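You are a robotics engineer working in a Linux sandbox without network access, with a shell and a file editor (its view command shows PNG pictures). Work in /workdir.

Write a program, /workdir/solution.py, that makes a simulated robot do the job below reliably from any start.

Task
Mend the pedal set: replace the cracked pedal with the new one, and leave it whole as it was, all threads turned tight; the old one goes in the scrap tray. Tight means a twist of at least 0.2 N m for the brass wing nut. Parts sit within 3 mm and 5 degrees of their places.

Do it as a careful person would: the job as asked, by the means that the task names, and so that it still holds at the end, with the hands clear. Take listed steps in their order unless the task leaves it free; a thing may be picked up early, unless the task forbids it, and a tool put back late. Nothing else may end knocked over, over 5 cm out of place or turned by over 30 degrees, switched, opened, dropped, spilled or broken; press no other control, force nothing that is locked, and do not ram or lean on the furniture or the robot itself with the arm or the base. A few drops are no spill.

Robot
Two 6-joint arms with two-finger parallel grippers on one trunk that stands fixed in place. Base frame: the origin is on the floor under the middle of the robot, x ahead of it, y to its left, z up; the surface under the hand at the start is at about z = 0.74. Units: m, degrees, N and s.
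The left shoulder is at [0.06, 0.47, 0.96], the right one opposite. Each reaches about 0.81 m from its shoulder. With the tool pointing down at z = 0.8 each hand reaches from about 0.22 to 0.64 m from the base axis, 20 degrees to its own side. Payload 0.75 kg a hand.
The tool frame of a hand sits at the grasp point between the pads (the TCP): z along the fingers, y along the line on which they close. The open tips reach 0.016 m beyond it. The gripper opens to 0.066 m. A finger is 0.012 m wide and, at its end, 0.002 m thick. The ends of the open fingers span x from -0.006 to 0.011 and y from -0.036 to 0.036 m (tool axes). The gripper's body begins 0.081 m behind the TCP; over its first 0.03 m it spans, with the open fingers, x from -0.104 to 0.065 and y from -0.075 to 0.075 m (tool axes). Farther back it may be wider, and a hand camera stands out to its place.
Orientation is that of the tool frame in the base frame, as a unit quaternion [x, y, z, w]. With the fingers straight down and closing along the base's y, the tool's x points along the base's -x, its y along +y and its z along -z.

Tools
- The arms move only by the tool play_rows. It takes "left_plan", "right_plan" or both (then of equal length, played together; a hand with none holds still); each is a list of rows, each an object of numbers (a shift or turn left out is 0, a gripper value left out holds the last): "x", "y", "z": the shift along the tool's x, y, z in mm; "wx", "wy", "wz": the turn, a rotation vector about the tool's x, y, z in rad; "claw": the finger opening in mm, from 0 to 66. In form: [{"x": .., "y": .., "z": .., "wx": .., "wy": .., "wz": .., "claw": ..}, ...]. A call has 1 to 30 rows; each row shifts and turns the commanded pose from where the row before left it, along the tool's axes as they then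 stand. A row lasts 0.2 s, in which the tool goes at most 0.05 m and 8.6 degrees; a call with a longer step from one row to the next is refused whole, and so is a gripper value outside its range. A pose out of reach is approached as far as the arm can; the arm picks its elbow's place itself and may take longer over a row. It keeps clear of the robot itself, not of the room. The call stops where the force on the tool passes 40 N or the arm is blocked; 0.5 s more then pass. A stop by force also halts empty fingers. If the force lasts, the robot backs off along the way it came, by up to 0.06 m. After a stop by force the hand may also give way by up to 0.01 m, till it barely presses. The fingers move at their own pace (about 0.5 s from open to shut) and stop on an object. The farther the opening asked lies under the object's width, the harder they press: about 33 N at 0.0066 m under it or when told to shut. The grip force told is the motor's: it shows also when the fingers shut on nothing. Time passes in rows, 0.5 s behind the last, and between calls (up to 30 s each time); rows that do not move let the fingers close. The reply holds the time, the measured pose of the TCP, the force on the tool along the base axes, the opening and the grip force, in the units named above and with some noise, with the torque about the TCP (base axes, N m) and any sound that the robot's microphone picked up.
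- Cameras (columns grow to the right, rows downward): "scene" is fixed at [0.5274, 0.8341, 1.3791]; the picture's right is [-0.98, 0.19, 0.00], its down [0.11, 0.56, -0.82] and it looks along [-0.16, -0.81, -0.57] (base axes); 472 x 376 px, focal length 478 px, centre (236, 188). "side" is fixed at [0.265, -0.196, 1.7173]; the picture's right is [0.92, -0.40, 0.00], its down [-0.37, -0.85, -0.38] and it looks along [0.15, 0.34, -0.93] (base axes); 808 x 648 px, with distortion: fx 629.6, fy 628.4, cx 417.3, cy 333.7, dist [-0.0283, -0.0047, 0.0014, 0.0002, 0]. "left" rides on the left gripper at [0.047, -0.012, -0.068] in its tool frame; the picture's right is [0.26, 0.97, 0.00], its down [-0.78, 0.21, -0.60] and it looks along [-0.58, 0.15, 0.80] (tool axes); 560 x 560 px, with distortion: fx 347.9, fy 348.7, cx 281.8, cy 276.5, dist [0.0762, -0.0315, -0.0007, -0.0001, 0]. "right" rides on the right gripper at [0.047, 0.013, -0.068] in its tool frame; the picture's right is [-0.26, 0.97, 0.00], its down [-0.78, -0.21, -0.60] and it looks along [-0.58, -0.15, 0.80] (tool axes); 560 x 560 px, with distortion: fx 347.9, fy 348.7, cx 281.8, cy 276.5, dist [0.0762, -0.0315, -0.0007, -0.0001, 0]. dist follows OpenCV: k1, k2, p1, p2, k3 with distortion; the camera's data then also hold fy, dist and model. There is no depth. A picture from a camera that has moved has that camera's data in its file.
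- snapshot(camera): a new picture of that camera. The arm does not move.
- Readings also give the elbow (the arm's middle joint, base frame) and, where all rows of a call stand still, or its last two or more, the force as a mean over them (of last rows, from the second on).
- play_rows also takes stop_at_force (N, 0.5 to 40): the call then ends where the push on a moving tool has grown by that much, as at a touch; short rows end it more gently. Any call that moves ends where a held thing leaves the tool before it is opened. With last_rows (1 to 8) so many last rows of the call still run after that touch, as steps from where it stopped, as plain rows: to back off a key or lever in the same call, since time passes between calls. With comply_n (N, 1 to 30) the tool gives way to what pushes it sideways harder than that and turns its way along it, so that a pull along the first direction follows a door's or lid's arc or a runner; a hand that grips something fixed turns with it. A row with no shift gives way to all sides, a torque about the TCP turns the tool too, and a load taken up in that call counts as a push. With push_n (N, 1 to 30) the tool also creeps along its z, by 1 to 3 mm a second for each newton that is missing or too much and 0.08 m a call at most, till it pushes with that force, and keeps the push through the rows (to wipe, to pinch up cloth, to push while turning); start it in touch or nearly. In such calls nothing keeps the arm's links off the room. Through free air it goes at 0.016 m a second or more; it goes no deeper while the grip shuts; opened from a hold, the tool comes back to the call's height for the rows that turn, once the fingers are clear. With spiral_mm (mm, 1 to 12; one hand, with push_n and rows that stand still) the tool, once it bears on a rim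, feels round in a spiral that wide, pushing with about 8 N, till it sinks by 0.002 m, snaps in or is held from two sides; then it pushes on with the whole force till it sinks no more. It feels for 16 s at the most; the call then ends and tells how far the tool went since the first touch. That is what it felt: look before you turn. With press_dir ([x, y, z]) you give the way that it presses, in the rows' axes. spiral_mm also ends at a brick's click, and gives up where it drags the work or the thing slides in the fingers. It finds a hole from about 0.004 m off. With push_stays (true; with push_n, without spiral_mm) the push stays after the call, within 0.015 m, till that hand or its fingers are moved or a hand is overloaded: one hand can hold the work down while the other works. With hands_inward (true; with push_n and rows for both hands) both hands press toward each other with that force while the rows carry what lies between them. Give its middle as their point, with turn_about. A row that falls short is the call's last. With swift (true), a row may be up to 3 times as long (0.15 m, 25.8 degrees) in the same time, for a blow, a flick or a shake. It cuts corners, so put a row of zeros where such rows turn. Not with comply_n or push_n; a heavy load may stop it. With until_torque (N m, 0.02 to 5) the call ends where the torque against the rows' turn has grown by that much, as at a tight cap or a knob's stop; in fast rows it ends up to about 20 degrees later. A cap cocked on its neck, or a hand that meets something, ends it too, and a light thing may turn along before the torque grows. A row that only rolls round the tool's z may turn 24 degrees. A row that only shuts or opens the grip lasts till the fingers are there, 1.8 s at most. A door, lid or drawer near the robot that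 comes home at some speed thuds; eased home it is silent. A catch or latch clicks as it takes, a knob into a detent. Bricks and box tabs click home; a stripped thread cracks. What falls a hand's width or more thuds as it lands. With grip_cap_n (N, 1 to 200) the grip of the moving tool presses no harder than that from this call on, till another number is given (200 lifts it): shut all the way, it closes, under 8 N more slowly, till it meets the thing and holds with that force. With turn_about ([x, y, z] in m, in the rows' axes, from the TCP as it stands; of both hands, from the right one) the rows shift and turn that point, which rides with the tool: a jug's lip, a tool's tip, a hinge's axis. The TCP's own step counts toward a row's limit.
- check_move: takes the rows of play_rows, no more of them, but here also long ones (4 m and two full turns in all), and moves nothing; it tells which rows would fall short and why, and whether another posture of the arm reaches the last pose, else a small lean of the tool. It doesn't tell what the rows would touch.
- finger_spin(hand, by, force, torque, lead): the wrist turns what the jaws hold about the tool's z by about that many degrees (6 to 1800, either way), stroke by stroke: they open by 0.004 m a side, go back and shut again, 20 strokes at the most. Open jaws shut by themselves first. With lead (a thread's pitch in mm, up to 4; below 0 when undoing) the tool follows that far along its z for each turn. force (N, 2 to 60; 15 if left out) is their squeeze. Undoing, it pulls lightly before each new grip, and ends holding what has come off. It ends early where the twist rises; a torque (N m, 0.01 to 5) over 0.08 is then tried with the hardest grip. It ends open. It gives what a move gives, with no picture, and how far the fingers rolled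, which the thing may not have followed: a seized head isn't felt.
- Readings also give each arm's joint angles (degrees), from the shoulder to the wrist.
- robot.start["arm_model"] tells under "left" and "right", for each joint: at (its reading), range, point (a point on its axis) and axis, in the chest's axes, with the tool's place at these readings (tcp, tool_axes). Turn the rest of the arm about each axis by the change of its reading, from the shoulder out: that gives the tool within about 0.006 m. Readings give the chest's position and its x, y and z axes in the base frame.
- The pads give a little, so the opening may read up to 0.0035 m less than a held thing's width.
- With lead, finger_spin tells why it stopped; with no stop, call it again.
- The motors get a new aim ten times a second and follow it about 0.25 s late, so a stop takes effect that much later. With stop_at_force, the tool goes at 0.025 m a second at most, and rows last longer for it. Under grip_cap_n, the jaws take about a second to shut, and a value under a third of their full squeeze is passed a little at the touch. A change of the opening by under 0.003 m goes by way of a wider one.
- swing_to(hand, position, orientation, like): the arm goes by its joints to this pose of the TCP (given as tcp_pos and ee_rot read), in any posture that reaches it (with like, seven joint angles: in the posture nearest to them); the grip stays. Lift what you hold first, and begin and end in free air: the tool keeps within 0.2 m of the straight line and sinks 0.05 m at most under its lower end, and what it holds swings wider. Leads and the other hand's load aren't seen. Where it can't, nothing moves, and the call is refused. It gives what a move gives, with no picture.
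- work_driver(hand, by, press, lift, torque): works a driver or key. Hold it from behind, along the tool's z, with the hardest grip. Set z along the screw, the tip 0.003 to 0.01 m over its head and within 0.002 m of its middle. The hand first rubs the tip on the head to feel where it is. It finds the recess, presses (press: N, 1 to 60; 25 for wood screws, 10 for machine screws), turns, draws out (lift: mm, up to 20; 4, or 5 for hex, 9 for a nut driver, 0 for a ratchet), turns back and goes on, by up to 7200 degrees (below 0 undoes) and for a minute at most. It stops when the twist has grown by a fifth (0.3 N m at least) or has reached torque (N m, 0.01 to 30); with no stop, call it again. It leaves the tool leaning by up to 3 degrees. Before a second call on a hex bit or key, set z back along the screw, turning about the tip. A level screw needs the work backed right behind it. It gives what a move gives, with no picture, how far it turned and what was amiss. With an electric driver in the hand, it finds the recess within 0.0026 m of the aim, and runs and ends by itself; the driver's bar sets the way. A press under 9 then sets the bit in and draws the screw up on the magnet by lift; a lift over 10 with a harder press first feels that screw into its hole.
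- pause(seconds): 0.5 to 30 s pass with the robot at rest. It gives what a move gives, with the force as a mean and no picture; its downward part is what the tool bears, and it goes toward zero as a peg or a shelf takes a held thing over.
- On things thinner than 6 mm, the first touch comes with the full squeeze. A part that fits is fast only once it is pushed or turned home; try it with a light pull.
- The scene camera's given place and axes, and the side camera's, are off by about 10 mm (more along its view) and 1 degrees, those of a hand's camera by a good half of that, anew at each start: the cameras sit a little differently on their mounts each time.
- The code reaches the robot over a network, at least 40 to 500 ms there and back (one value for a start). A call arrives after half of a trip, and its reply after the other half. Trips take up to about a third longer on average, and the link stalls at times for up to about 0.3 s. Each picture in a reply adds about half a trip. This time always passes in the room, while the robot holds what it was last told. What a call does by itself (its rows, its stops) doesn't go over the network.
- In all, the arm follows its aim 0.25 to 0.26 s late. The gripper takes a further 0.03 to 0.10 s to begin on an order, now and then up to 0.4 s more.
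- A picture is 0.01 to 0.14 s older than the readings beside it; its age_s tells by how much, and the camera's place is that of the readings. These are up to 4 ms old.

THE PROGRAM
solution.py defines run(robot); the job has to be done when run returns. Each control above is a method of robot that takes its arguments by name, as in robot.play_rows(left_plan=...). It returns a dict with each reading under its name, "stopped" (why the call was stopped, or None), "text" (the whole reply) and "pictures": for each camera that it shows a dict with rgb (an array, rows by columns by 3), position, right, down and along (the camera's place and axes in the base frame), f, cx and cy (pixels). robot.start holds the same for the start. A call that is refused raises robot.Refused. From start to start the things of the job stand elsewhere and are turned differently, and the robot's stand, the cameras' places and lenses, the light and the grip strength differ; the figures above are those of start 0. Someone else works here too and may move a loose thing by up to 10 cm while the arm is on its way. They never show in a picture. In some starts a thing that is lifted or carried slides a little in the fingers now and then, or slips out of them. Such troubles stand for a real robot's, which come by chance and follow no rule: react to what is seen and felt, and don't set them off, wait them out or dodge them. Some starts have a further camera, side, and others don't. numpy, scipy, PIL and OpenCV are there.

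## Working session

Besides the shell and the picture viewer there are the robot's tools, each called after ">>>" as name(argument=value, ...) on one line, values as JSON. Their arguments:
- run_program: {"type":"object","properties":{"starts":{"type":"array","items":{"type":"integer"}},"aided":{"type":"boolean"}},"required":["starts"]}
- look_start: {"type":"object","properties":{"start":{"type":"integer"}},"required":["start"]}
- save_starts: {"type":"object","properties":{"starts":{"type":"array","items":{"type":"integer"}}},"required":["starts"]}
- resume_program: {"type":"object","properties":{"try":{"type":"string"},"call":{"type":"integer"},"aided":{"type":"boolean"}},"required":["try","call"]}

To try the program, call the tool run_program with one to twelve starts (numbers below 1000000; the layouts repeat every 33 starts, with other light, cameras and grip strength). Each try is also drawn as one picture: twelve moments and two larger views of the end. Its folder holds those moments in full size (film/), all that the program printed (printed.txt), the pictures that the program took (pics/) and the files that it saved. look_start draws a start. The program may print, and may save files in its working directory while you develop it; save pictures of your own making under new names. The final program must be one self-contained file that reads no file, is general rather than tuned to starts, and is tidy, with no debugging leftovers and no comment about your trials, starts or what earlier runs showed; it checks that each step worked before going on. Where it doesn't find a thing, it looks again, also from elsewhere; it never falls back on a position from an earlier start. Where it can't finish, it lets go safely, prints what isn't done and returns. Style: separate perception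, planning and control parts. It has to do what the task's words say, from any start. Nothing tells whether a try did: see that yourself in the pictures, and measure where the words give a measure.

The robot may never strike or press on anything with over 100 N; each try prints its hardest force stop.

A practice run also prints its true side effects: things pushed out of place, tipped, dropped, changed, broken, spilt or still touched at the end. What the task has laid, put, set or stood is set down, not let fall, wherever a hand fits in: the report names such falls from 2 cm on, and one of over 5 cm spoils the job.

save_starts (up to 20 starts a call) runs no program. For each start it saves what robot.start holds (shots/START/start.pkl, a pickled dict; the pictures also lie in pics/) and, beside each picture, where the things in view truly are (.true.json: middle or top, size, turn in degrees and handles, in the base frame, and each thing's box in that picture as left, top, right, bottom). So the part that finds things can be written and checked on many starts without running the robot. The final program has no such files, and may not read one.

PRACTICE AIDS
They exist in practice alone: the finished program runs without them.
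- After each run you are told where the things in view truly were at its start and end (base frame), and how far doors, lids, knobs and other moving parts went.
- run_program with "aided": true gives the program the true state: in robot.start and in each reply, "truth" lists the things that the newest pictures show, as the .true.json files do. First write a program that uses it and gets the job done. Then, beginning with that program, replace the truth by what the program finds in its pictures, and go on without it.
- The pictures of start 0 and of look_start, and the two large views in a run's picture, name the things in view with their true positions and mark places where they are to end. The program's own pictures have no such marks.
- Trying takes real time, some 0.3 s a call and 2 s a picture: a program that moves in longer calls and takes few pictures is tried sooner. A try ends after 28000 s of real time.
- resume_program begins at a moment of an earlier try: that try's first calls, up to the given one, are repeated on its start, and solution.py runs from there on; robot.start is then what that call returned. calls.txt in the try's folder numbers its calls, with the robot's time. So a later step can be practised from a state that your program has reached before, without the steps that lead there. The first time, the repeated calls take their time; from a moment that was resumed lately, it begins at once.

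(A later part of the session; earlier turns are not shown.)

>>> run_program(starts=[57,58,59,60,61,62,63,64,65,84,117,150])

```text
start 57: the program ran to its end; ended at 1154 s after 632 calls; force stops 0; side effects: none; picture: runs/042_start57/film.png
truly, at the start (base frame, m): pedal housing middle [0.438, 0.034, 0.783], turned -84.0 degrees; left pedal middle [0.402, 0.097, 0.779], turned -84.0 degrees; middle pedal middle [0.409, 0.031, 0.779], turned -84.0 degrees; new pedal middle [0.612, -0.03, 0.75], turned 11.0 degrees; housing cover middle [0.439, 0.034, 0.815], turned -84.0 degrees; brass wing nut middle [0.447, 0.128, 0.822], turned -84.0 degrees; brass wing nut middle [0.466, -0.055, 0.822], turned -84.0 degrees; cracked pedal middle [0.416, -0.035, 0.779], turned -84.0 degrees; brass scrap top [0.477, -0.252, 0.744], turned -90.0 degrees; hammer rest rail middle [0.482, 0.442, 0.748], turned -1.0 degrees; felt hammer head middle [0.389, 0.515, 0.779], turned -90.0 degrees; scrap tray middle [0.477, -0.252, 0.754], turned -90.0 degrees; felt hammer head middle [0.389, 0.547, 0.779], turned -90.0 degrees
truly, at the end (base frame, m): pedal housing middle [0.359, 0.034, 0.783], turned -89.0 degrees; left pedal middle [0.328, 0.1, 0.779], turned -89.0 degrees; middle pedal middle [0.329, 0.033, 0.779], turned -89.0 degrees; new pedal middle [0.399, -0.157, 0.75], turned -89.0 degrees; keeper bar middle [0.379, 0.36, 0.746], turned 1.0 degrees; housing cover middle [0.398, 0.25, 0.759], turned 0.0 degrees; brass wing nut middle [0.332, 0.417, 0.749], turned 91.0 degrees; brass wing nut middle [0.291, -0.226, 0.749], turned 0.0 degrees; cracked pedal middle [0.366, -0.088, 0.807], turned -86.0 degrees; brass scrap top [0.477, -0.252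, 0.744], turned -90.0 degrees; felt hammer head middle [0.389, 0.515, 0.779], turned -90.0 degrees; felt hammer head middle [0.389, 0.547, 0.779], turned -90.0 degrees; felt hammer head middle [0.389, 0.579, 0.779], turned -90.0 degrees; felt hammer head middle [0.389, 0.611, 0.779], turned -90.0 degrees; head rack middle [0.385, 0.595, 0.761], turned -90.0 degrees; felt hammer head middle [0.389, 0.643, 0.779], turned -90.0 degrees
truly, parts that move: white mailer left front ear turns from 90 (shut) to 0 (open) degrees: -0 at the start, -0 to -0 on the way, -0 at the end; white mailer left wall top turns from 90 (shut) to 0 (open) degrees: 0 at the start, 0 to 0 on the way, 0 at the end; white mailer left inner wall turns from 90 (shut) to 0 (open) degrees: 0 at the start, 0 to 0 on the way, 0 at the end; white mailer left outer wall turns from 90 (shut) to 0 (open) degrees: -0 at the start, -0 to -0 on the way, -0 at the end; white mailer front wall turns from 90 (shut) to 0 (open) degrees: 0 at the start, 0 to 0 on the way, 0 at the end; white mailer left back ear turns from 90 (shut) to 0 (open) degrees: 0 at the start, 0 to 0 on the way, 0 at the end
FAILED scrap_pedal 630 Stuck('the old pedal cannot be taken from where it lies')

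start 58: the program ran to its end; ended at 1657 s after 829 calls; force stops 0; side effects: none; picture: runs/042_start58/film.png
truly, at the start (base frame, m): pedal housing middle [0.445, 0.16, 0.783], turned -39.0 degrees; left pedal middle [0.375, 0.179, 0.779], turned -39.0 degrees; middle pedal middle [0.426, 0.137, 0.779], turned -39.0 degrees; new pedal middle [0.48, -0.141, 0.75], turned -99.0 degrees; housing cover middle [0.445, 0.16, 0.815], turned -39.0 degrees; brass wing nut middle [0.385, 0.232, 0.822], turned -39.0 degrees; brass wing nut middle [0.528, 0.116, 0.822], turned -39.0 degrees; cracked pedal middle [0.478, 0.095, 0.779], turned -39.0 degrees; scrap tray middle [0.477, -0.252, 0.754], turned -90.0 degrees; hammer rest rail middle [0.482, 0.442, 0.748], turned -1.0 degrees; felt hammer head middle [0.389, 0.515, 0.779], turned -90.0 degrees; felt hammer head middle [0.389, 0.547, 0.779], turned -90.0 degrees; felt hammer head middle [0.389, 0.579, 0.779], turned -90.0 degrees
truly, at the end (base frame, m): pedal housing middle [0.445, 0.158, 0.783], turned -39.0 degrees; left pedal middle [0.374, 0.177, 0.779], turned -39.0 degrees; middle pedal middle [0.426, 0.135, 0.779], turned -40.0 degrees; new pedal middle [0.478, 0.092, 0.779], turned -40.0 degrees; housing cover middle [0.445, 0.159, 0.815], turned -39.0 degrees; brass wing nut middle [0.385, 0.23, 0.822], turned -115.0 degrees; brass wing nut middle [0.528, 0.114, 0.822], turned -15.0 degrees; cracked pedal middle [0.481, -0.251, 0.754], turned -90.0 degrees; felt hammer head middle [0.389, 0.515, 0.779], turned -90.0 degrees; felt hammer head middle [0.389, 0.547, 0.779], turned -90.0 degrees; white mailer left front ear middle [0.318, -0.514, 0.741], turned to -0.0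 degrees (shut 90.0, open 0.0); felt hammer head middle [0.389, 0.579, 0.779], turned -90.0 degrees; white mailer left wall top middle [0.405, -0.475, 0.741], turned to 0.0 degrees (shut 90.0, open 0.0); felt hammer head middle [0.389, 0.611, 0.779], turned -90.0 degrees; white mailer left outer wall middle [0.405, -0.507, 0.741], turned to -0.0 degrees (shut 90.0, open 0.0); white mailer left inner wall middle [0.405, -0.443, 0.741], turned to 0.0 degrees (shut 90.0, open 0.0)
truly, parts that move: white mailer left front ear turns from 90 (shut) to 0 (open) degrees: -0 at the start, -0 to -0 on the way, -0 at the end; white mailer left wall top turns from 90 (shut) to 0 (open) degrees: 0 at the start, 0 to 0 on the way, 0 at the end; white mailer left inner wall turns from 90 (shut) to 0 (open) degrees: 0 at the start, 0 to 0 on the way, 0 at the end; white mailer left outer wall turns from 90 (shut) to 0 (open) degrees: -0 at the start, -0 to -0 on the way, -0 at the end; white mailer front wall turns from 90 (shut) to 0 (open) degrees: 0 at the start, 0 to 0 on the way, 0 at the end; white mailer left back ear turns from 90 (shut) to 0 (open) degrees: 0 at the start, 0 to 0 on the way, 0 at the end; white mailer back wall turns from 90 (shut) to 0 (open) degrees: -0 at the start, -0 to -0 on the way, -0 at the end
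done 829 t 1657

start 59: the program ran to its end; ended at 1546 s after 944 calls; force stops 0; side effects: none; picture: runs/042_start59/film.png
truly, at the start (base frame, m): pedal housing middle [0.431, 0.087, 0.783], turned -107.0 degrees; left pedal middle [0.422, 0.16, 0.779], turned -107.0 degrees; middle pedal middle [0.402, 0.096, 0.779], turned -107.0 degrees; new pedal middle [0.488, -0.136, 0.75], turned 94.0 degrees; housing cover middle [0.431, 0.087, 0.815], turned -107.0 degrees; brass wing nut middle [0.475, 0.17, 0.822], turned -107.0 degrees; brass wing nut middle [0.421, -0.006, 0.822], turned -107.0 degrees; cracked pedal middle [0.383, 0.033, 0.779], turned -107.0 degrees; brass scrap top [0.427, -0.302, 0.744], turned -90.0 degrees; scrap tray middle [0.427, -0.302, 0.754], turned -90.0 degrees; hammer rest rail middle [0.432, 0.392, 0.748], turned -1.0 degrees; felt hammer head middle [0.339, 0.465, 0.779], turned -90.0 degrees; felt hammer head middle [0.339, 0.497, 0.779], turned -90.0 degrees; leaflet middle [0.746, 0.01, 0.873], turned -96.0 degrees
truly, at the end (base frame, m): pedal housing middle [0.43, 0.088, 0.783], turned -107.0 degrees; left pedal middle [0.422, 0.16, 0.779], turned -107.0 degrees; middle pedal middle [0.402, 0.097, 0.779], turned -107.0 degrees; new pedal middle [0.382, 0.032, 0.779], turned -107.0 degrees; housing cover middle [0.431, 0.087, 0.815], turned -107.0 degrees; brass wing nut middle [0.475, 0.17, 0.822], turned 175.0 degrees; brass wing nut middle [0.421, -0.005, 0.822], turned -82.0 degrees; cracked pedal middle [0.431, -0.303, 0.754], turned -90.0 degrees; brass scrap top [0.427, -0.306, 0.744], turned -90.0 degrees; felt hammer head middle [0.339, 0.465, 0.779], turned -90.0 degrees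; felt hammer head middle [0.339, 0.497, 0.779], turned -90.0 degrees; felt hammer head middle [0.339, 0.529, 0.779], turned -90.0 degrees; felt hammer head middle [0.339, 0.561, 0.779], turned -90.0 degrees; felt hammer head middle [0.339, 0.593, 0.779], turned -90.0 degrees; head rack middle [0.335, 0.545, 0.761], turned -90.0 degrees; white mailer left inner wall middle [0.355, -0.493, 0.741], turned to 0.0 degrees (shut 90.0, open 0.0)
truly, parts that move: white mailer left inner wall turns from 90 (shut) to 0 (open) degrees: 0 at the start, 0 to 0 on the way, 0 at the end; white mailer left wall top turns from 90 (shut) to 0 (open) degrees: 0 at the start, 0 to 0 on the way, 0 at the end; white mailer left front ear turns from 90 (shut) to 0 (open) degrees: -0 at the start, -0 to -0 on the way, -0 at the end; white mailer left outer wall turns from 90 (shut) to 0 (open) degrees: -0 at the start, -0 to -0 on the way, -0 at the end; white mailer left back ear turns from 90 (shut) to 0 (open) degrees: 0 at the start, 0 to 0 on the way, 0 at the end; white mailer front wall turns from 90 (shut) to 0 (open) degrees: 0 at the start, 0 to 0 on the way, 0 at the end
done 944 t 1546

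start 60: the program ran to its end; ended at 1796 s after 980 calls; force stops 0; side effects: none; picture: runs/042_start60/film.png
truly, at the start (base frame, m): pedal housing middle [0.45, 0.276, 0.783], turned -75.0 degrees; left pedal middle [0.404, 0.332, 0.779], turned -75.0 degrees; middle pedal middle [0.421, 0.268, 0.779], turned -75.0 degrees; new pedal middle [0.508, -0.016, 0.75], turned -102.0 degrees; housing cover middle [0.45, 0.276, 0.815], turned -75.0 degrees; brass wing nut middle [0.443, 0.369, 0.822], turned -75.0 degrees; brass wing nut middle [0.492, 0.192, 0.822], turned -75.0 degrees; cracked pedal middle [0.439, 0.204, 0.779], turned -75.0 degrees; brass scrap top [0.477, -0.202, 0.744], turned -90.0 degrees; felt hammer head middle [0.388, 0.565, 0.779], turned -90.0 degrees; hammer rest rail middle [0.482, 0.492, 0.748], turned -1.0 degrees; felt hammer head middle [0.388, 0.597, 0.779], turned -90.0 degrees; felt hammer head middle [0.388, 0.629, 0.779], turned -90.0 degrees; felt hammer head middle [0.388, 0.661, 0.779], turned -90.0 degrees; head rack middle [0.384, 0.645, 0.761], turned -90.0 degrees; felt hammer head middle [0.388, 0.693, 0.779], turned -90.0 degrees
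truly, at the end (base frame, m): pedal housing middle [0.45, 0.274, 0.783], turned -74.0 degrees; left pedal middle [0.404, 0.33, 0.779], turned -74.0 degrees; middle pedal middle [0.422, 0.266, 0.779], turned -75.0 degrees; new pedal middle [0.439, 0.201, 0.779], turned -75.0 degrees; housing cover middle [0.451, 0.274, 0.815], turned -74.0 degrees; brass wing nut middle [0.443, 0.367, 0.822], turned -132.0 degrees; brass wing nut middle [0.493, 0.19, 0.822], turned -112.0 degrees; cracked pedal middle [0.476, -0.198, 0.754], turned -89.0 degrees; brass scrap top [0.477, -0.202, 0.744], turned -90.0 degrees; felt hammer head middle [0.388, 0.565, 0.779], turned -90.0 degrees; white mailer left front ear middle [0.318, -0.464, 0.741], turned to -0.0 degrees (shut 90.0, open 0.0); felt hammer head middle [0.388, 0.597, 0.779], turned -90.0 degrees; white mailer front wall middle [0.318, -0.58, 0.741], turned to 0.0 degrees (shut 90.0, open 0.0); felt hammer head middle [0.388, 0.629, 0.779], turned -90.0 degrees; white mailer left outer wall middle [0.405, -0.457, 0.741], turned to -0.0 degrees (shut 90.0, open 0.0); white mailer left wall top middle [0.405, -0.425, 0.741], turned to 0.0 degrees (shut 90.0, open 0.0)
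truly, parts that move: white mailer left front ear turns from 90 (shut) to 0 (open) degrees: -0 at the start, -0 to -0 on the way, -0 at the end; white mailer left outer wall turns from 90 (shut) to 0 (open) degrees: -0 at the start, -0 to -0 on the way, -0 at the end; white mailer left wall top turns from 90 (shut) to 0 (open) degrees: 0 at the start, 0 to 0 on the way, 0 at the end; white mailer left inner wall turns from 90 (shut) to 0 (open) degrees: 0 at the start, 0 to 0 on the way, 0 at the end; white mailer left back ear turns from 90 (shut) to 0 (open) degrees: 0 at the start, 0 to 0 on the way, 0 at the end; white mailer back wall turns from 90 (shut) to 0 (open) degrees: -0 at the start, -0 to -0 on the way, -0 at the end; white mailer left lid wing turns from 90 (shut) to 0 (open) degrees: 0 at the start, 0 to 0 on the way, 0 at the end; white mailer front wall turns from 90 (shut) to 0 (open) degrees: 0 at the start, 0 to 0 on the way, 0 at the end
done 980 t 1796

start 61: the program ran to its end; ended at 1708 s after 885 calls; force stops 0; side effects: none; picture: runs/042_start61/film.png
truly, at the start (base frame, m): pedal housing middle [0.453, 0.217, 0.783], turned -91.0 degrees; left pedal middle [0.424, 0.284, 0.779], turned -91.0 degrees; middle pedal middle [0.423, 0.217, 0.779], turned -91.0 degrees; new pedal middle [0.381, -0.015, 0.75], turned 78.0 degrees; housing cover middle [0.453, 0.217, 0.815], turned -91.0 degrees; brass wing nut middle [0.472, 0.309, 0.822], turned -91.0 degrees; brass wing nut middle [0.47, 0.125, 0.822], turned -91.0 degrees; cracked pedal middle [0.422, 0.151, 0.779], turned -91.0 degrees; brass scrap top [0.427, -0.202, 0.744], turned -90.0 degrees; scrap tray middle [0.427, -0.202, 0.754], turned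 -90.0 degrees; hammer rest rail middle [0.432, 0.492, 0.748], turned -1.0 degrees; felt hammer head middle [0.338, 0.565, 0.779], turned -90.0 degrees; felt hammer head middle [0.338, 0.597, 0.779], turned -90.0 degrees; felt hammer head middle [0.338, 0.629, 0.779], turned -90.0 degrees; felt hammer head middle [0.338, 0.661, 0.779], turned -90.0 degrees; hammer jig middle [0.502, 0.68, 0.828], turned -90.0 degrees
truly, at the end (base frame, m): pedal housing middle [0.451, 0.217, 0.783], turned -90.0 degrees; left pedal middle [0.421, 0.284, 0.779], turned -90.0 degrees; middle pedal middle [0.421, 0.218, 0.779], turned -90.0 degrees; new pedal middle [0.42, 0.151, 0.779], turned -90.0 degrees; housing cover middle [0.451, 0.217, 0.815], turned -90.0 degrees; brass wing nut middle [0.469, 0.309, 0.822], turned -167.0 degrees; brass wing nut middle [0.468, 0.125, 0.822], turned 117.0 degrees; cracked pedal middle [0.429, -0.202, 0.754], turned -90.0 degrees; brass scrap top [0.427, -0.202, 0.744], turned -90.0 degrees; felt hammer head middle [0.338, 0.565, 0.779], turned -90.0 degrees; felt hammer head middle [0.338, 0.597, 0.779], turned -90.0 degrees; white mailer left front ear middle [0.268, -0.464, 0.741], turned to -0.0 degrees (shut 90.0, open 0.0); white mailer left outer wall middle [0.355, -0.457, 0.741], turned to -0.0 degrees (shut 90.0, open 0.0); white mailer left wall top middle [0.355, -0.425, 0.741], turned to 0.0 degrees (shut 90.0, open 0.0); felt hammer head middle [0.338, 0.629, 0.779], turned -90.0 degrees; white mailer left inner wall middle [0.355, -0.393, 0.741], turned to 0.0 degrees (shut 90.0, open 0.0)
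truly, parts that move: white mailer left front ear turns from 90 (shut) to 0 (open) degrees: -0 at the start, -0 to -0 on the way, -0 at the end; white mailer left outer wall turns from 90 (shut) to 0 (open) degrees: -0 at the start, -0 to -0 on the way, -0 at the end; white mailer left wall top turns from 90 (shut) to 0 (open) degrees: 0 at the start, 0 to 0 on the way, 0 at the end; white mailer left inner wall turns from 90 (shut) to 0 (open) degrees: 0 at the start, 0 to 0 on the way, 0 at the end; white mailer front wall turns from 90 (shut) to 0 (open) degrees: 0 at the start, 0 to 0 on the way, 0 at the end; white mailer left back ear turns from 90 (shut) to 0 (open) degrees: 0 at the start, 0 to 0 on the way, 0 at the end
done 885 t 1708

start 62: the program ran to its end; ended at 1749 s after 947 calls; force stops 0; side effects: none; picture: runs/042_start62/film.png
truly, at the start (base frame, m): pedal housing middle [0.54, 0.131, 0.783], turned -79.0 degrees; left pedal middle [0.498, 0.191, 0.779], turned -79.0 degrees; middle pedal middle [0.511, 0.126, 0.779], turned -79.0 degrees; new pedal middle [0.448, -0.091, 0.75], turned -86.0 degrees; housing cover middle [0.541, 0.131, 0.815], turned -79.0 degrees; brass wing nut middle [0.541, 0.225, 0.822], turned -79.0 degrees; brass wing nut middle [0.576, 0.045, 0.822], turned -79.0 degrees; cracked pedal middle [0.524, 0.061, 0.779], turned -79.0 degrees; brass scrap top [0.477, -0.202, 0.744], turned -90.0 degrees; scrap tray middle [0.477, -0.202, 0.754], turned -90.0 degrees
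truly, at the end (base frame, m): pedal housing middle [0.54, 0.132, 0.783], turned -79.0 degrees; left pedal middle [0.498, 0.191, 0.779], turned -78.0 degrees; middle pedal middle [0.511, 0.125, 0.779], turned -78.0 degrees; new pedal middle [0.524, 0.06, 0.779], turned -79.0 degrees; housing cover middle [0.54, 0.131, 0.815], turned -79.0 degrees; brass wing nut middle [0.54, 0.226, 0.822], turned -137.0 degrees; brass wing nut middle [0.576, 0.045, 0.822], turned -51.0 degrees; cracked pedal middle [0.478, -0.202, 0.754], turned -90.0 degrees; brass scrap top [0.477, -0.202, 0.744], turned -90.0 degrees; felt hammer head middle [0.388, 0.565, 0.779], turned -90.0 degrees; white mailer left front ear middle [0.318, -0.464, 0.741], turned to -0.0 degrees (shut 90.0, open 0.0); felt hammer head middle [0.388, 0.597, 0.779], turned -90.0 degrees; white mailer left outer wall middle [0.405, -0.457, 0.741], turned to -0.0 degrees (shut 90.0, open 0.0); white mailer front wall middle [0.318, -0.58, 0.741], turned to 0.0 degrees (shut 90.0, open 0.0); felt hammer head middle [0.388, 0.629, 0.779], turned -90.0 degrees; white mailer left wall top middle [0.405, -0.425, 0.741], turned to 0.0 degrees (shut 90.0, open 0.0)
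truly, parts that move: white mailer left front ear turns from 90 (shut) to 0 (open) degrees: -0 at the start, -0 to -0 on the way, -0 at the end; white mailer left outer wall turns from 90 (shut) to 0 (open) degrees: -0 at the start, -0 to -0 on the way, -0 at the end; white mailer front wall turns from 90 (shut) to 0 (open) degrees: 0 at the start, 0 to 0 on the way, 0 at the end; white mailer left wall top turns from 90 (shut) to 0 (open) degrees: 0 at the start, 0 to 0 on the way, 0 at the end; white mailer left inner wall turns from 90 (shut) to 0 (open) degrees: 0 at the start, 0 to 0 on the way, 0 at the end; white mailer left back ear turns from 90 (shut) to 0 (open) degrees: 0 at the start, 0 to 0 on the way, 0 at the end
done 947 t 1748

start 63: the program ran to its end; ended at 1556 s after 988 calls; force stops 0; side effects: none; picture: runs/042_start63/film.png
truly, at the start (base frame, m): pedal housing middle [0.441, 0.046, 0.783], turned -45.0 degrees; left pedal middle [0.373, 0.073, 0.779], turned -45.0 degrees; middle pedal middle [0.42, 0.025, 0.779], turned -45.0 degrees; new pedal middle [0.498, -0.186, 0.75], turned -96.0 degrees; housing cover middle [0.441, 0.046, 0.815], turned -45.0 degrees; brass wing nut middle [0.39, 0.125, 0.822], turned -45.0 degrees; brass wing nut middle [0.519, -0.007, 0.822], turned -45.0 degrees; cracked pedal middle [0.466, -0.022, 0.779], turned -45.0 degrees; brass scrap top [0.427, -0.302, 0.744], turned -90.0 degrees; scrap tray middle [0.427, -0.302, 0.754], turned -90.0 degrees; hammer rest rail middle [0.432, 0.392, 0.748], turned -1.0 degrees; felt hammer head middle [0.338, 0.465, 0.779], turned -90.0 degrees; felt hammer head middle [0.338, 0.497, 0.779], turned -90.0 degrees
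truly, at the end (base frame, m): pedal housing middle [0.441, 0.045, 0.783], turned -45.0 degrees; left pedal middle [0.373, 0.072, 0.779], turned -45.0 degrees; middle pedal middle [0.42, 0.024, 0.779], turned -46.0 degrees; new pedal middle [0.466, -0.023, 0.779], turned -46.0 degrees; housing cover middle [0.44, 0.046, 0.815], turned -45.0 degrees; brass wing nut middle [0.389, 0.123, 0.822], turned -124.0 degrees; brass wing nut middle [0.518, -0.007, 0.822], turned -39.0 degrees; cracked pedal middle [0.426, -0.302, 0.754], turned -90.0 degrees; brass scrap top [0.427, -0.302, 0.744], turned -90.0 degrees; felt hammer head middle [0.338, 0.465, 0.779], turned -90.0 degrees; felt hammer head middle [0.338, 0.497, 0.779], turned -90.0 degrees; felt hammer head middle [0.338, 0.529, 0.779], turned -90.0 degrees; felt hammer head middle [0.338, 0.561, 0.779], turned -90.0 degrees; felt hammer head middle [0.338, 0.593, 0.779], turned -90.0 degrees; head rack middle [0.334, 0.545, 0.761], turned -90.0 degrees; white mailer left inner wall middle [0.355, -0.493, 0.741], turned to 0.0 degrees (shut 90.0, open 0.0)
truly, parts that move: white mailer left inner wall turns from 90 (shut) to 0 (open) degrees: 0 at the start, 0 to 0 on the way, 0 at the end; white mailer left wall top turns from 90 (shut) to 0 (open) degrees: 0 at the start, 0 to 0 on the way, 0 at the end; white mailer left front ear turns from 90 (shut) to 0 (open) degrees: -0 at the start, -0 to -0 on the way, -0 at the end; white mailer left outer wall turns from 90 (shut) to 0 (open) degrees: -0 at the start, -0 to -0 on the way, -0 at the end; white mailer left back ear turns from 90 (shut) to 0 (open) degrees: 0 at the start, 0 to 0 on the way, 0 at the end; white mailer front wall turns from 90 (shut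) to 0 (open) degrees: 0 at the start, 0 to 0 on the way, 0 at the end
done 988 t 1556

start 64: the program ran to its end; ended at 1843 s after 942 calls; force stops 0; side effects: none; picture: runs/042_start64/film.png
truly, at the start (base frame, m): pedal housing middle [0.407, 0.102, 0.783], turned -108.0 degrees; left pedal middle [0.4, 0.174, 0.779], turned -108.0 degrees; middle pedal middle [0.379, 0.111, 0.779], turned -108.0 degrees; new pedal middle [0.437, -0.11, 0.75], turned -91.0 degrees; housing cover middle [0.408, 0.102, 0.815], turned -108.0 degrees; brass wing nut middle [0.453, 0.184, 0.822], turned -108.0 degrees; brass wing nut middle [0.396, 0.009, 0.822], turned -108.0 degrees; cracked pedal middle [0.359, 0.048, 0.779], turned -108.0 degrees; brass scrap top [0.488, -0.225, 0.744], turned 84.0 degrees; hammer rest rail middle [0.432, 0.392, 0.748], turned -1.0 degrees; felt hammer head middle [0.339, 0.465, 0.779], turned -90.0 degrees; felt hammer head middle [0.339, 0.561, 0.779], turned -90.0 degrees; head rack middle [0.335, 0.545, 0.761], turned -90.0 degrees; hammer jig middle [0.502, 0.58, 0.828], turned -90.0 degrees; leaflet middle [0.759, 0.133, 0.873], turned -92.0 degrees; felt hammer head middle [0.339, 0.593, 0.779], turned -90.0 degrees
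truly, at the end (base frame, m): pedal housing middle [0.408, 0.102, 0.783], turned -108.0 degrees; left pedal middle [0.4, 0.174, 0.779], turned -107.0 degrees; middle pedal middle [0.38, 0.111, 0.779], turned -108.0 degrees; new pedal middle [0.359, 0.047, 0.779], turned -108.0 degrees; housing cover middle [0.408, 0.102, 0.815], turned -108.0 degrees; brass wing nut middle [0.454, 0.184, 0.822], turned -19.0 degrees; brass wing nut middle [0.398, 0.009, 0.822], turned -135.0 degrees; cracked pedal middle [0.491, -0.224, 0.754], turned -96.0 degrees; brass scrap top [0.488, -0.225, 0.744], turned 84.0 degrees; felt hammer head middle [0.339, 0.465, 0.779], turned -90.0 degrees; felt hammer head middle [0.339, 0.497, 0.779], turned -90.0 degrees; felt hammer head middle [0.339, 0.529, 0.779], turned -90.0 degrees; felt hammer head middle [0.339, 0.561, 0.779], turned -90.0 degrees; felt hammer head middle [0.339, 0.593, 0.779], turned -90.0 degrees; head rack middle [0.335, 0.545, 0.761], turned -90.0 degrees; white mailer left inner wall middle [0.355, -0.493, 0.741], turned to 0.0 degrees (shut 90.0, open 0.0)
truly, parts that move: white mailer left inner wall turns from 90 (shut) to 0 (open) degrees: 0 at the start, 0 to 0 on the way, 0 at the end; white mailer left wall top turns from 90 (shut) to 0 (open) degrees: 0 at the start, 0 to 0 on the way, 0 at the end; white mailer left front ear turns from 90 (shut) to 0 (open) degrees: -0 at the start, -0 to -0 on the way, -0 at the end; white mailer left outer wall turns from 90 (shut) to 0 (open) degrees: -0 at the start, -0 to -0 on the way, -0 at the end; white mailer left back ear turns from 90 (shut) to 0 (open) degrees: 0 at the start, 0 to 0 on the way, 0 at the end; white mailer front wall turns from 90 (shut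) to 0 (open) degrees: 0 at the start, 0 to 0 on the way, 0 at the end
done 942 t 1843

start 65: the program ran to its end; ended at 1916 s after 1075 calls; force stops 0; side effects: none; picture: runs/042_start65/film.png
truly, at the start (base frame, m): pedal housing middle [0.535, 0.188, 0.783], turned -53.0 degrees; left pedal middle [0.472, 0.223, 0.779], turned -53.0 degrees; middle pedal middle [0.512, 0.17, 0.779], turned -53.0 degrees; new pedal middle [0.495, -0.07, 0.75], turned -102.0 degrees; housing cover middle [0.536, 0.188, 0.815], turned -53.0 degrees; brass wing nut middle [0.495, 0.273, 0.822], turned -53.0 degrees; brass wing nut middle [0.605, 0.125, 0.822], turned -53.0 degrees; cracked pedal middle [0.551, 0.117, 0.779], turned -53.0 degrees; brass scrap top [0.477, -0.252, 0.744], turned -90.0 degrees; hammer rest rail middle [0.482, 0.442, 0.748], turned -1.0 degrees; felt hammer head middle [0.389, 0.515, 0.779], turned -90.0 degrees; felt hammer head middle [0.389, 0.547, 0.779], turned -90.0 degrees; scrap tray middle [0.477, -0.252, 0.754], turned -90.0 degrees; felt hammer head middle [0.389, 0.579, 0.779], turned -90.0 degrees; felt hammer head middle [0.389, 0.611, 0.779], turned -90.0 degrees; head rack middle [0.385, 0.595, 0.761], turned -90.0 degrees
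truly, at the end (base frame, m): pedal housing middle [0.533, 0.189, 0.783], turned -53.0 degrees; left pedal middle [0.469, 0.225, 0.779], turned -53.0 degrees; middle pedal middle [0.509, 0.171, 0.779], turned -53.0 degrees; new pedal middle [0.55, 0.117, 0.779], turned -53.0 degrees; housing cover middle [0.534, 0.188, 0.815], turned -53.0 degrees; brass wing nut middle [0.493, 0.273, 0.822], turned -155.0 degrees; brass wing nut middle [0.603, 0.126, 0.822], turned -32.0 degrees; cracked pedal middle [0.478, -0.253, 0.754], turned -90.0 degrees; brass scrap top [0.477, -0.252, 0.744], turned -90.0 degrees; felt hammer head middle [0.389, 0.515, 0.779], turned -90.0 degrees; felt hammer head middle [0.389, 0.547, 0.779], turned -90.0 degrees; white mailer left front ear middle [0.318, -0.514, 0.741], turned to -0.0 degrees (shut 90.0, open 0.0); felt hammer head middle [0.389, 0.579, 0.779], turned -90.0 degrees; felt hammer head middle [0.389, 0.611, 0.779], turned -90.0 degrees; white mailer left wall top middle [0.405, -0.475, 0.741], turned to 0.0 degrees (shut 90.0, open 0.0); white mailer left inner wall middle [0.405, -0.443, 0.741], turned to 0.0 degrees (shut 90.0, open 0.0)
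truly, parts that move: white mailer left front ear turns from 90 (shut) to 0 (open) degrees: -0 at the start, -0 to -0 on the way, -0 at the end; white mailer left wall top turns from 90 (shut) to 0 (open) degrees: 0 at the start, 0 to 0 on the way, 0 at the end; white mailer left inner wall turns from 90 (shut) to 0 (open) degrees: 0 at the start, 0 to 0 on the way, 0 at the end; white mailer left outer wall turns from 90 (shut) to 0 (open) degrees: -0 at the start, -0 to -0 on the way, -0 at the end; white mailer front wall turns from 90 (shut) to 0 (open) degrees: 0 at the start, 0 to 0 on the way, 0 at the end; white mailer left back ear turns from 90 (shut) to 0 (open) degrees: 0 at the start, 0 to 0 on the way, 0 at the end
done 1075 t 1916

start 84: the program ran to its end; ended at 1732 s after 987 calls; force stops 0; side effects: none; picture: runs/042_start84/film.png
truly, at the start (base frame, m): pedal housing middle [0.556, 0.223, 0.783], turned -37.0 degrees; left pedal middle [0.485, 0.239, 0.779], turned -37.0 degrees; middle pedal middle [0.539, 0.2, 0.779], turned -37.0 degrees; new pedal middle [0.559, -0.013, 0.75], turned -80.0 degrees; housing cover middle [0.556, 0.224, 0.815], turned -37.0 degrees; brass wing nut middle [0.493, 0.293, 0.822], turned -37.0 degrees; brass wing nut middle [0.641, 0.183, 0.822], turned -37.0 degrees; cracked pedal middle [0.592, 0.16, 0.779], turned -37.0 degrees; brass scrap top [0.477, -0.252, 0.744], turned -90.0 degrees; scrap tray middle [0.477, -0.252, 0.754], turned -90.0 degrees; felt hammer head middle [0.388, 0.515, 0.779], turned -90.0 degrees; hammer rest rail middle [0.482, 0.442, 0.748], turned -1.0 degrees; felt hammer head middle [0.388, 0.547, 0.779], turned -90.0 degrees; felt hammer head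 middle [0.388, 0.579, 0.779], turned -90.0 degrees
truly, at the end (base frame, m): pedal housing middle [0.556, 0.223, 0.783], turned -37.0 degrees; left pedal middle [0.485, 0.239, 0.779], turned -37.0 degrees; middle pedal middle [0.538, 0.199, 0.779], turned -37.0 degrees; new pedal middle [0.59, 0.159, 0.779], turned -37.0 degrees; housing cover middle [0.557, 0.222, 0.815], turned -37.0 degrees; brass wing nut middle [0.493, 0.292, 0.822], turned -111.0 degrees; brass wing nut middle [0.64, 0.182, 0.822], turned 171.0 degrees; cracked pedal middle [0.478, -0.251, 0.754], turned -90.0 degrees; brass scrap top [0.477, -0.252, 0.744], turned -90.0 degrees; felt hammer head middle [0.388, 0.515, 0.779], turned -90.0 degrees; felt hammer head middle [0.388, 0.547, 0.779], turned -90.0 degrees; felt hammer head middle [0.388, 0.579, 0.779], turned -90.0 degrees; white mailer left front ear middle [0.318, -0.514, 0.741], turned to -0.0 degrees (shut 90.0, open 0.0); felt hammer head middle [0.388, 0.611, 0.779], turned -90.0 degrees; white mailer left wall top middle [0.405, -0.475, 0.741], turned to 0.0 degrees (shut 90.0, open 0.0); white mailer left inner wall middle [0.405, -0.443, 0.741], turned to 0.0 degrees (shut 90.0, open 0.0)
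truly, parts that move: white mailer left front ear turns from 90 (shut) to 0 (open) degrees: -0 at the start, -0 to -0 on the way, -0 at the end; white mailer left wall top turns from 90 (shut) to 0 (open) degrees: 0 at the start, 0 to 0 on the way, 0 at the end; white mailer left inner wall turns from 90 (shut) to 0 (open) degrees: 0 at the start, 0 to 0 on the way, 0 at the end; white mailer left outer wall turns from 90 (shut) to 0 (open) degrees: -0 at the start, -0 to -0 on the way, -0 at the end; white mailer left back ear turns from 90 (shut) to 0 (open) degrees: 0 at the start, 0 to 0 on the way, 0 at the end; white mailer left lid wing turns from 90 (shut) to 0 (open) degrees: 0 at the start, 0 to 0 on the way, 0 at the end; white mailer front wall turns from 90 (shut) to 0 (open) degrees: 0 at the start, 0 to 0 on the way, 0 at the end
done 987 t 1732

start 117: the program ran to its end; ended at 1612 s after 905 calls; force stops 0; side effects: none; picture: runs/042_start117/film.png
truly, at the start (base frame, m): pedal housing middle [0.556, 0.223, 0.783], turned -37.0 degrees; left pedal middle [0.485, 0.239, 0.779], turned -37.0 degrees; middle pedal middle [0.539, 0.2, 0.779], turned -37.0 degrees; new pedal middle [0.559, -0.013, 0.75], turned -80.0 degrees; housing cover middle [0.556, 0.224, 0.815], turned -37.0 degrees; brass wing nut middle [0.493, 0.293, 0.822], turned -37.0 degrees; brass wing nut middle [0.641, 0.183, 0.822], turned -37.0 degrees; cracked pedal middle [0.592, 0.16, 0.779], turned -37.0 degrees; brass scrap top [0.477, -0.252, 0.744], turned -90.0 degrees; hammer rest rail middle [0.482, 0.442, 0.748], turned -1.0 degrees; felt hammer head middle [0.388, 0.515, 0.779], turned -90.0 degrees; scrap tray middle [0.477, -0.252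, 0.754], turned -90.0 degrees; felt hammer head middle [0.388, 0.547, 0.779], turned -90.0 degrees; felt hammer head middle [0.388, 0.579, 0.779], turned -90.0 degrees; felt hammer head middle [0.388, 0.611, 0.779], turned -90.0 degrees; head rack middle [0.384, 0.595, 0.761], turned -90.0 degrees
truly, at the end (base frame, m): pedal housing middle [0.556, 0.223, 0.783], turned -37.0 degrees; left pedal middle [0.485, 0.239, 0.779], turned -36.0 degrees; middle pedal middle [0.538, 0.199, 0.779], turned -36.0 degrees; new pedal middle [0.591, 0.16, 0.779], turned -37.0 degrees; housing cover middle [0.557, 0.224, 0.815], turned -37.0 degrees; brass wing nut middle [0.493, 0.293, 0.822], turned 66.0 degrees; brass wing nut middle [0.64, 0.183, 0.822], turned -24.0 degrees; cracked pedal middle [0.476, -0.25, 0.754], turned -90.0 degrees; brass scrap top [0.477, -0.252, 0.744], turned -90.0 degrees; felt hammer head middle [0.388, 0.515, 0.779], turned -90.0 degrees; felt hammer head middle [0.388, 0.547, 0.779], turned -90.0 degrees; felt hammer head middle [0.388, 0.579, 0.779], turned -90.0 degrees; white mailer left front ear middle [0.318, -0.514, 0.741], turned to -0.0 degrees (shut 90.0, open 0.0); felt hammer head middle [0.388, 0.611, 0.779], turned -90.0 degrees; white mailer left wall top middle [0.405, -0.475, 0.741], turned to 0.0 degrees (shut 90.0, open 0.0); white mailer left inner wall middle [0.405, -0.443, 0.741], turned to 0.0 degrees (shut 90.0, open 0.0)
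truly, parts that move: white mailer left inner wall turns from 90 (shut) to 0 (open) degrees: 0 at the start, 0 to 0 on the way, 0 at the end; white mailer left lid wing turns from 90 (shut) to 0 (open) degrees: 0 at the start, 0 to 0 on the way, 0 at the end; white mailer left wall top turns from 90 (shut) to 0 (open) degrees: 0 at the start, 0 to 0 on the way, 0 at the end; white mailer left front ear turns from 90 (shut) to 0 (open) degrees: -0 at the start, -0 to -0 on the way, -0 at the end; white mailer left outer wall turns from 90 (shut) to 0 (open) degrees: -0 at the start, -0 to -0 on the way, -0 at the end; white mailer front wall turns from 90 (shut) to 0 (open) degrees: 0 at the start, 0 to 0 on the way, 0 at the end; white mailer left back ear turns from 90 (shut) to 0 (open) degrees: 0 at the start, 0 to 0 on the way, 0 at the end; white mailer lid turns from 90 (shut) to 0 (open) degrees: -0 at the start, -0 to -0 on the way, -0 at the end
done 905 t 1612

start 150: the program ran to its end; ended at 943 s after 619 calls; force stops 2, the hardest at 46 N; side effects: none; picture: runs/042_start150/film.png
truly, at the start (base frame, m): pedal housing middle [0.556, 0.223, 0.783], turned -37.0 degrees; left pedal middle [0.485, 0.239, 0.779], turned -37.0 degrees; middle pedal middle [0.539, 0.199, 0.779], turned -37.0 degrees; new pedal middle [0.559, -0.013, 0.75], turned -80.0 degrees; housing cover middle [0.556, 0.223, 0.815], turned -37.0 degrees; brass wing nut middle [0.493, 0.293, 0.822], turned -37.0 degrees; brass wing nut middle [0.641, 0.183, 0.822], turned -37.0 degrees; cracked pedal middle [0.592, 0.16, 0.779], turned -37.0 degrees; brass scrap top [0.477, -0.252, 0.744], turned -90.0 degrees; felt hammer head middle [0.389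, 0.515, 0.779], turned -90.0 degrees; felt hammer head middle [0.389, 0.547, 0.779], turned -90.0 degrees; hammer rest rail middle [0.482, 0.442, 0.748], turned -1.0 degrees; felt hammer head middle [0.389, 0.579, 0.779], turned -90.0 degrees; felt hammer head middle [0.389, 0.611, 0.779], turned -90.0 degrees; head rack middle [0.385, 0.595, 0.761], turned -90.0 degrees; felt hammer head middle [0.389, 0.643, 0.779], turned -90.0 degrees
truly, at the end (base frame, m): pedal housing middle [0.355, 0.019, 0.783], turned -91.0 degrees; left pedal middle [0.326, 0.086, 0.779], turned -91.0 degrees; middle pedal middle [0.326, 0.019, 0.779], turned -91.0 degrees; new pedal middle [0.325, -0.047, 0.779], turned -91.0 degrees; keeper bar middle [0.389, 0.351, 0.746], turned 180.0 degrees; housing cover middle [0.466, 0.26, 0.759], turned 179.0 degrees; brass wing nut middle [0.333, 0.408, 0.749], turned 90.0 degrees; brass wing nut middle [0.275, -0.169, 0.749], turned -90.0 degrees; cracked pedal middle [0.478, -0.251, 0.754], turned -90.0 degrees; brass scrap top [0.477, -0.252, 0.744], turned -90.0 degrees; hammer rest rail middle [0.482, 0.442, 0.748], turned -1.0 degrees; felt hammer head middle [0.389, 0.515, 0.779], turned -90.0 degrees; felt hammer head middle [0.389, 0.547, 0.779], turned -90.0 degrees; felt hammer head middle [0.389, 0.579, 0.779], turned -90.0 degrees; head rack middle [0.385, 0.595, 0.761], turned -90.0 degrees; felt hammer head middle [0.389, 0.611, 0.779], turned -90.0 degrees
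truly, parts that move: white mailer left front ear turns from 90 (shut) to 0 (open) degrees: -0 at the start, -0 to -0 on the way, -0 at the end; white mailer left wall top turns from 90 (shut) to 0 (open) degrees: 0 at the start, 0 to 0 on the way, 0 at the end; white mailer left inner wall turns from 90 (shut) to 0 (open) degrees: 0 at the start, 0 to 0 on the way, 0 at the end; white mailer left outer wall turns from 90 (shut) to 0 (open) degrees: -0 at the start, -0 to -0 on the way, -0 at the end; white mailer front wall turns from 90 (shut) to 0 (open) degrees: 0 at the start, 0 to 0 on the way, 0 at the end; white mailer left back ear turns from 90 (shut) to 0 (open) degrees: 0 at the start, 0 to 0 on the way, 0 at the end
FAILED put_in_bar 617 Stuck('the fingers do not get round the bar')
```

```bash
cd /workdir
awk '/== scrap_pedal/{p=1} p' runs/042_start57/trace.txt | cut -c1-150 | grep -v "^   \|pins" | head -24; echo ......; awk '/== put_in_bar/{p=1} p' runs/042_start150/trace.txt | cut -c1-190 | head -32; grep -h spots runs/042_start150/trace.txt
```

```text
== scrap_pedal call 584 t 1043 cpu 79
 seek tray True (array([ 473.58, -258.46]), '-0.8', '1.00')
 seek housing True (array([362.19,  30.5 ]), '-90.0', '0.82')
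  track share 0.81 n 82 [-0.23 -1.31  1.85] [0.34 0.34 1.45]
  reach old pedal [-0.47  1.03  0.74 -1.83 -4.41  1.48]
  width 0.0156
  held firm 0.61 43 [-0.17  0.06 -2.02  0.17 -0.07 -2.29] slid 0.66 46 [  0.44  -0.03   0.41  -0.23 -20.68   0.73] 
  held firm 0.67 47 [-0.31  0.05 -0.4   0.57  1.77 -1.07] slid 0.67 47 [-0.29  0.05 -0.41  0.52  2.84 -1.01] 
  [613] stopped in row 10 (right hand): the held thing left the tool; the commanded pose is now the measured one
again: the old pedal is not where it should be
CHECKPOINT drop613 call 613
 seek housing True (array([360.95,  29.73]), '-90.3', '0.87')
  fallen [ 537.62 -225.14  721.03] 58 100 0.69 249 [0.56 0.6  0.88]
 seek tray True (array([ 473.51, -258.62]), '-0.8', '1.00')
 seek housing True (array([361.7 ,  29.69]), '-90.3', '0.89')
Traceback (most recent call last):
  File "solution.py", line 2830, in run
  File "solution.py", line 2470, in attempt
  File "solution.py", line 2651, in scrap_pedal
  File "solution.py", line 2675, in make_ready
<run_path>.Stuck: the old pedal cannot be taken from where it lies

......
== put_in_bar call 507 t 768 cpu 49
 seek housing True (array([352.18,  21.98]), '-91.0', '0.81')
 seek bar True (array([384.77, 354.14]), '179.6', '1.00')
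  recheck bar [-0.53  0.    1.5 ]
  reach bar [ -1.71  -1.14 -13.03   6.28 -10.55   2.65]
again: the fingers do not get round the bar
 seek housing True (array([352.53,  21.56]), '-91.0', '0.82')
 seek bar True (array([384.81, 354.  ]), '179.7', '1.00')
  recheck bar [ 0.31 -0.03 -0.26]
  [533] stopped in row 4 (left hand): the force on the tool passed its limit at 46 N (the readings are from after the stop); the commanded pose is now the measured one
  reach bar [  1.57   0.35 -13.57  -1.99   6.92  -8.26]
again: the fingers do not get round the bar
 seek housing True (array([353. ,  22.7]), '-91.0', '0.91')
 seek bar True (array([385.22, 354.03]), '179.7', '1.00')
 lift left [0.01 0.   0.   0.   0.   0.  ] [0.4  0.36] 180.0
  recheck bar [ 0.81 -0.03 -0.5 ]
  reach bar [  1.29   0.21 -13.09   1.01   4.57   9.3 ]
again: the fingers do not get round the bar
 seek housing True (array([353.03,  22.64]), '-91.0', '0.92')
 seek bar True (array([385.1 , 354.31]), '179.7', '1.00')
 lift left [0.03 0.   0.   0.   0.   0.  ] [0.4  0.36] 180.0
  recheck bar [1.27 0.39 0.26]
  reach bar [  2.83   0.84 -13.14  -2.04  12.59   2.75]
again: the fingers do not get round the bar
 seek housing True (array([353.28,  22.57]), '-91.0', '0.91')
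 seek bar True (array([385.02, 354.31]), '179.7', '1.00')
 lift left [0.03 0.   0.   0.   0.   3.14] [0.4  0.36] 180.0
  recheck bar [-0.26  0.01 -0.1 ]
  reach bar [ -0.5    0.71 -13.07  -0.06  -2.18  14.46]
again: the fingers do not get round the bar
 seek housing True (array([352.24,  21.86]), '-91.0', '0.82')
 seek bar True (array([384.92, 353.97]), '179.7', '1.00')
== choose_spots call 133 t 230 cpu 31
 spots 0.011 [('cover', array([0.41, 0.24]), 180), ('bar', array([0.38, 0.36]), 180), ('left nut', array([0.33, 0.41]), -90), ('right nut', array([ 0.28, -0.17]), -90)]
```

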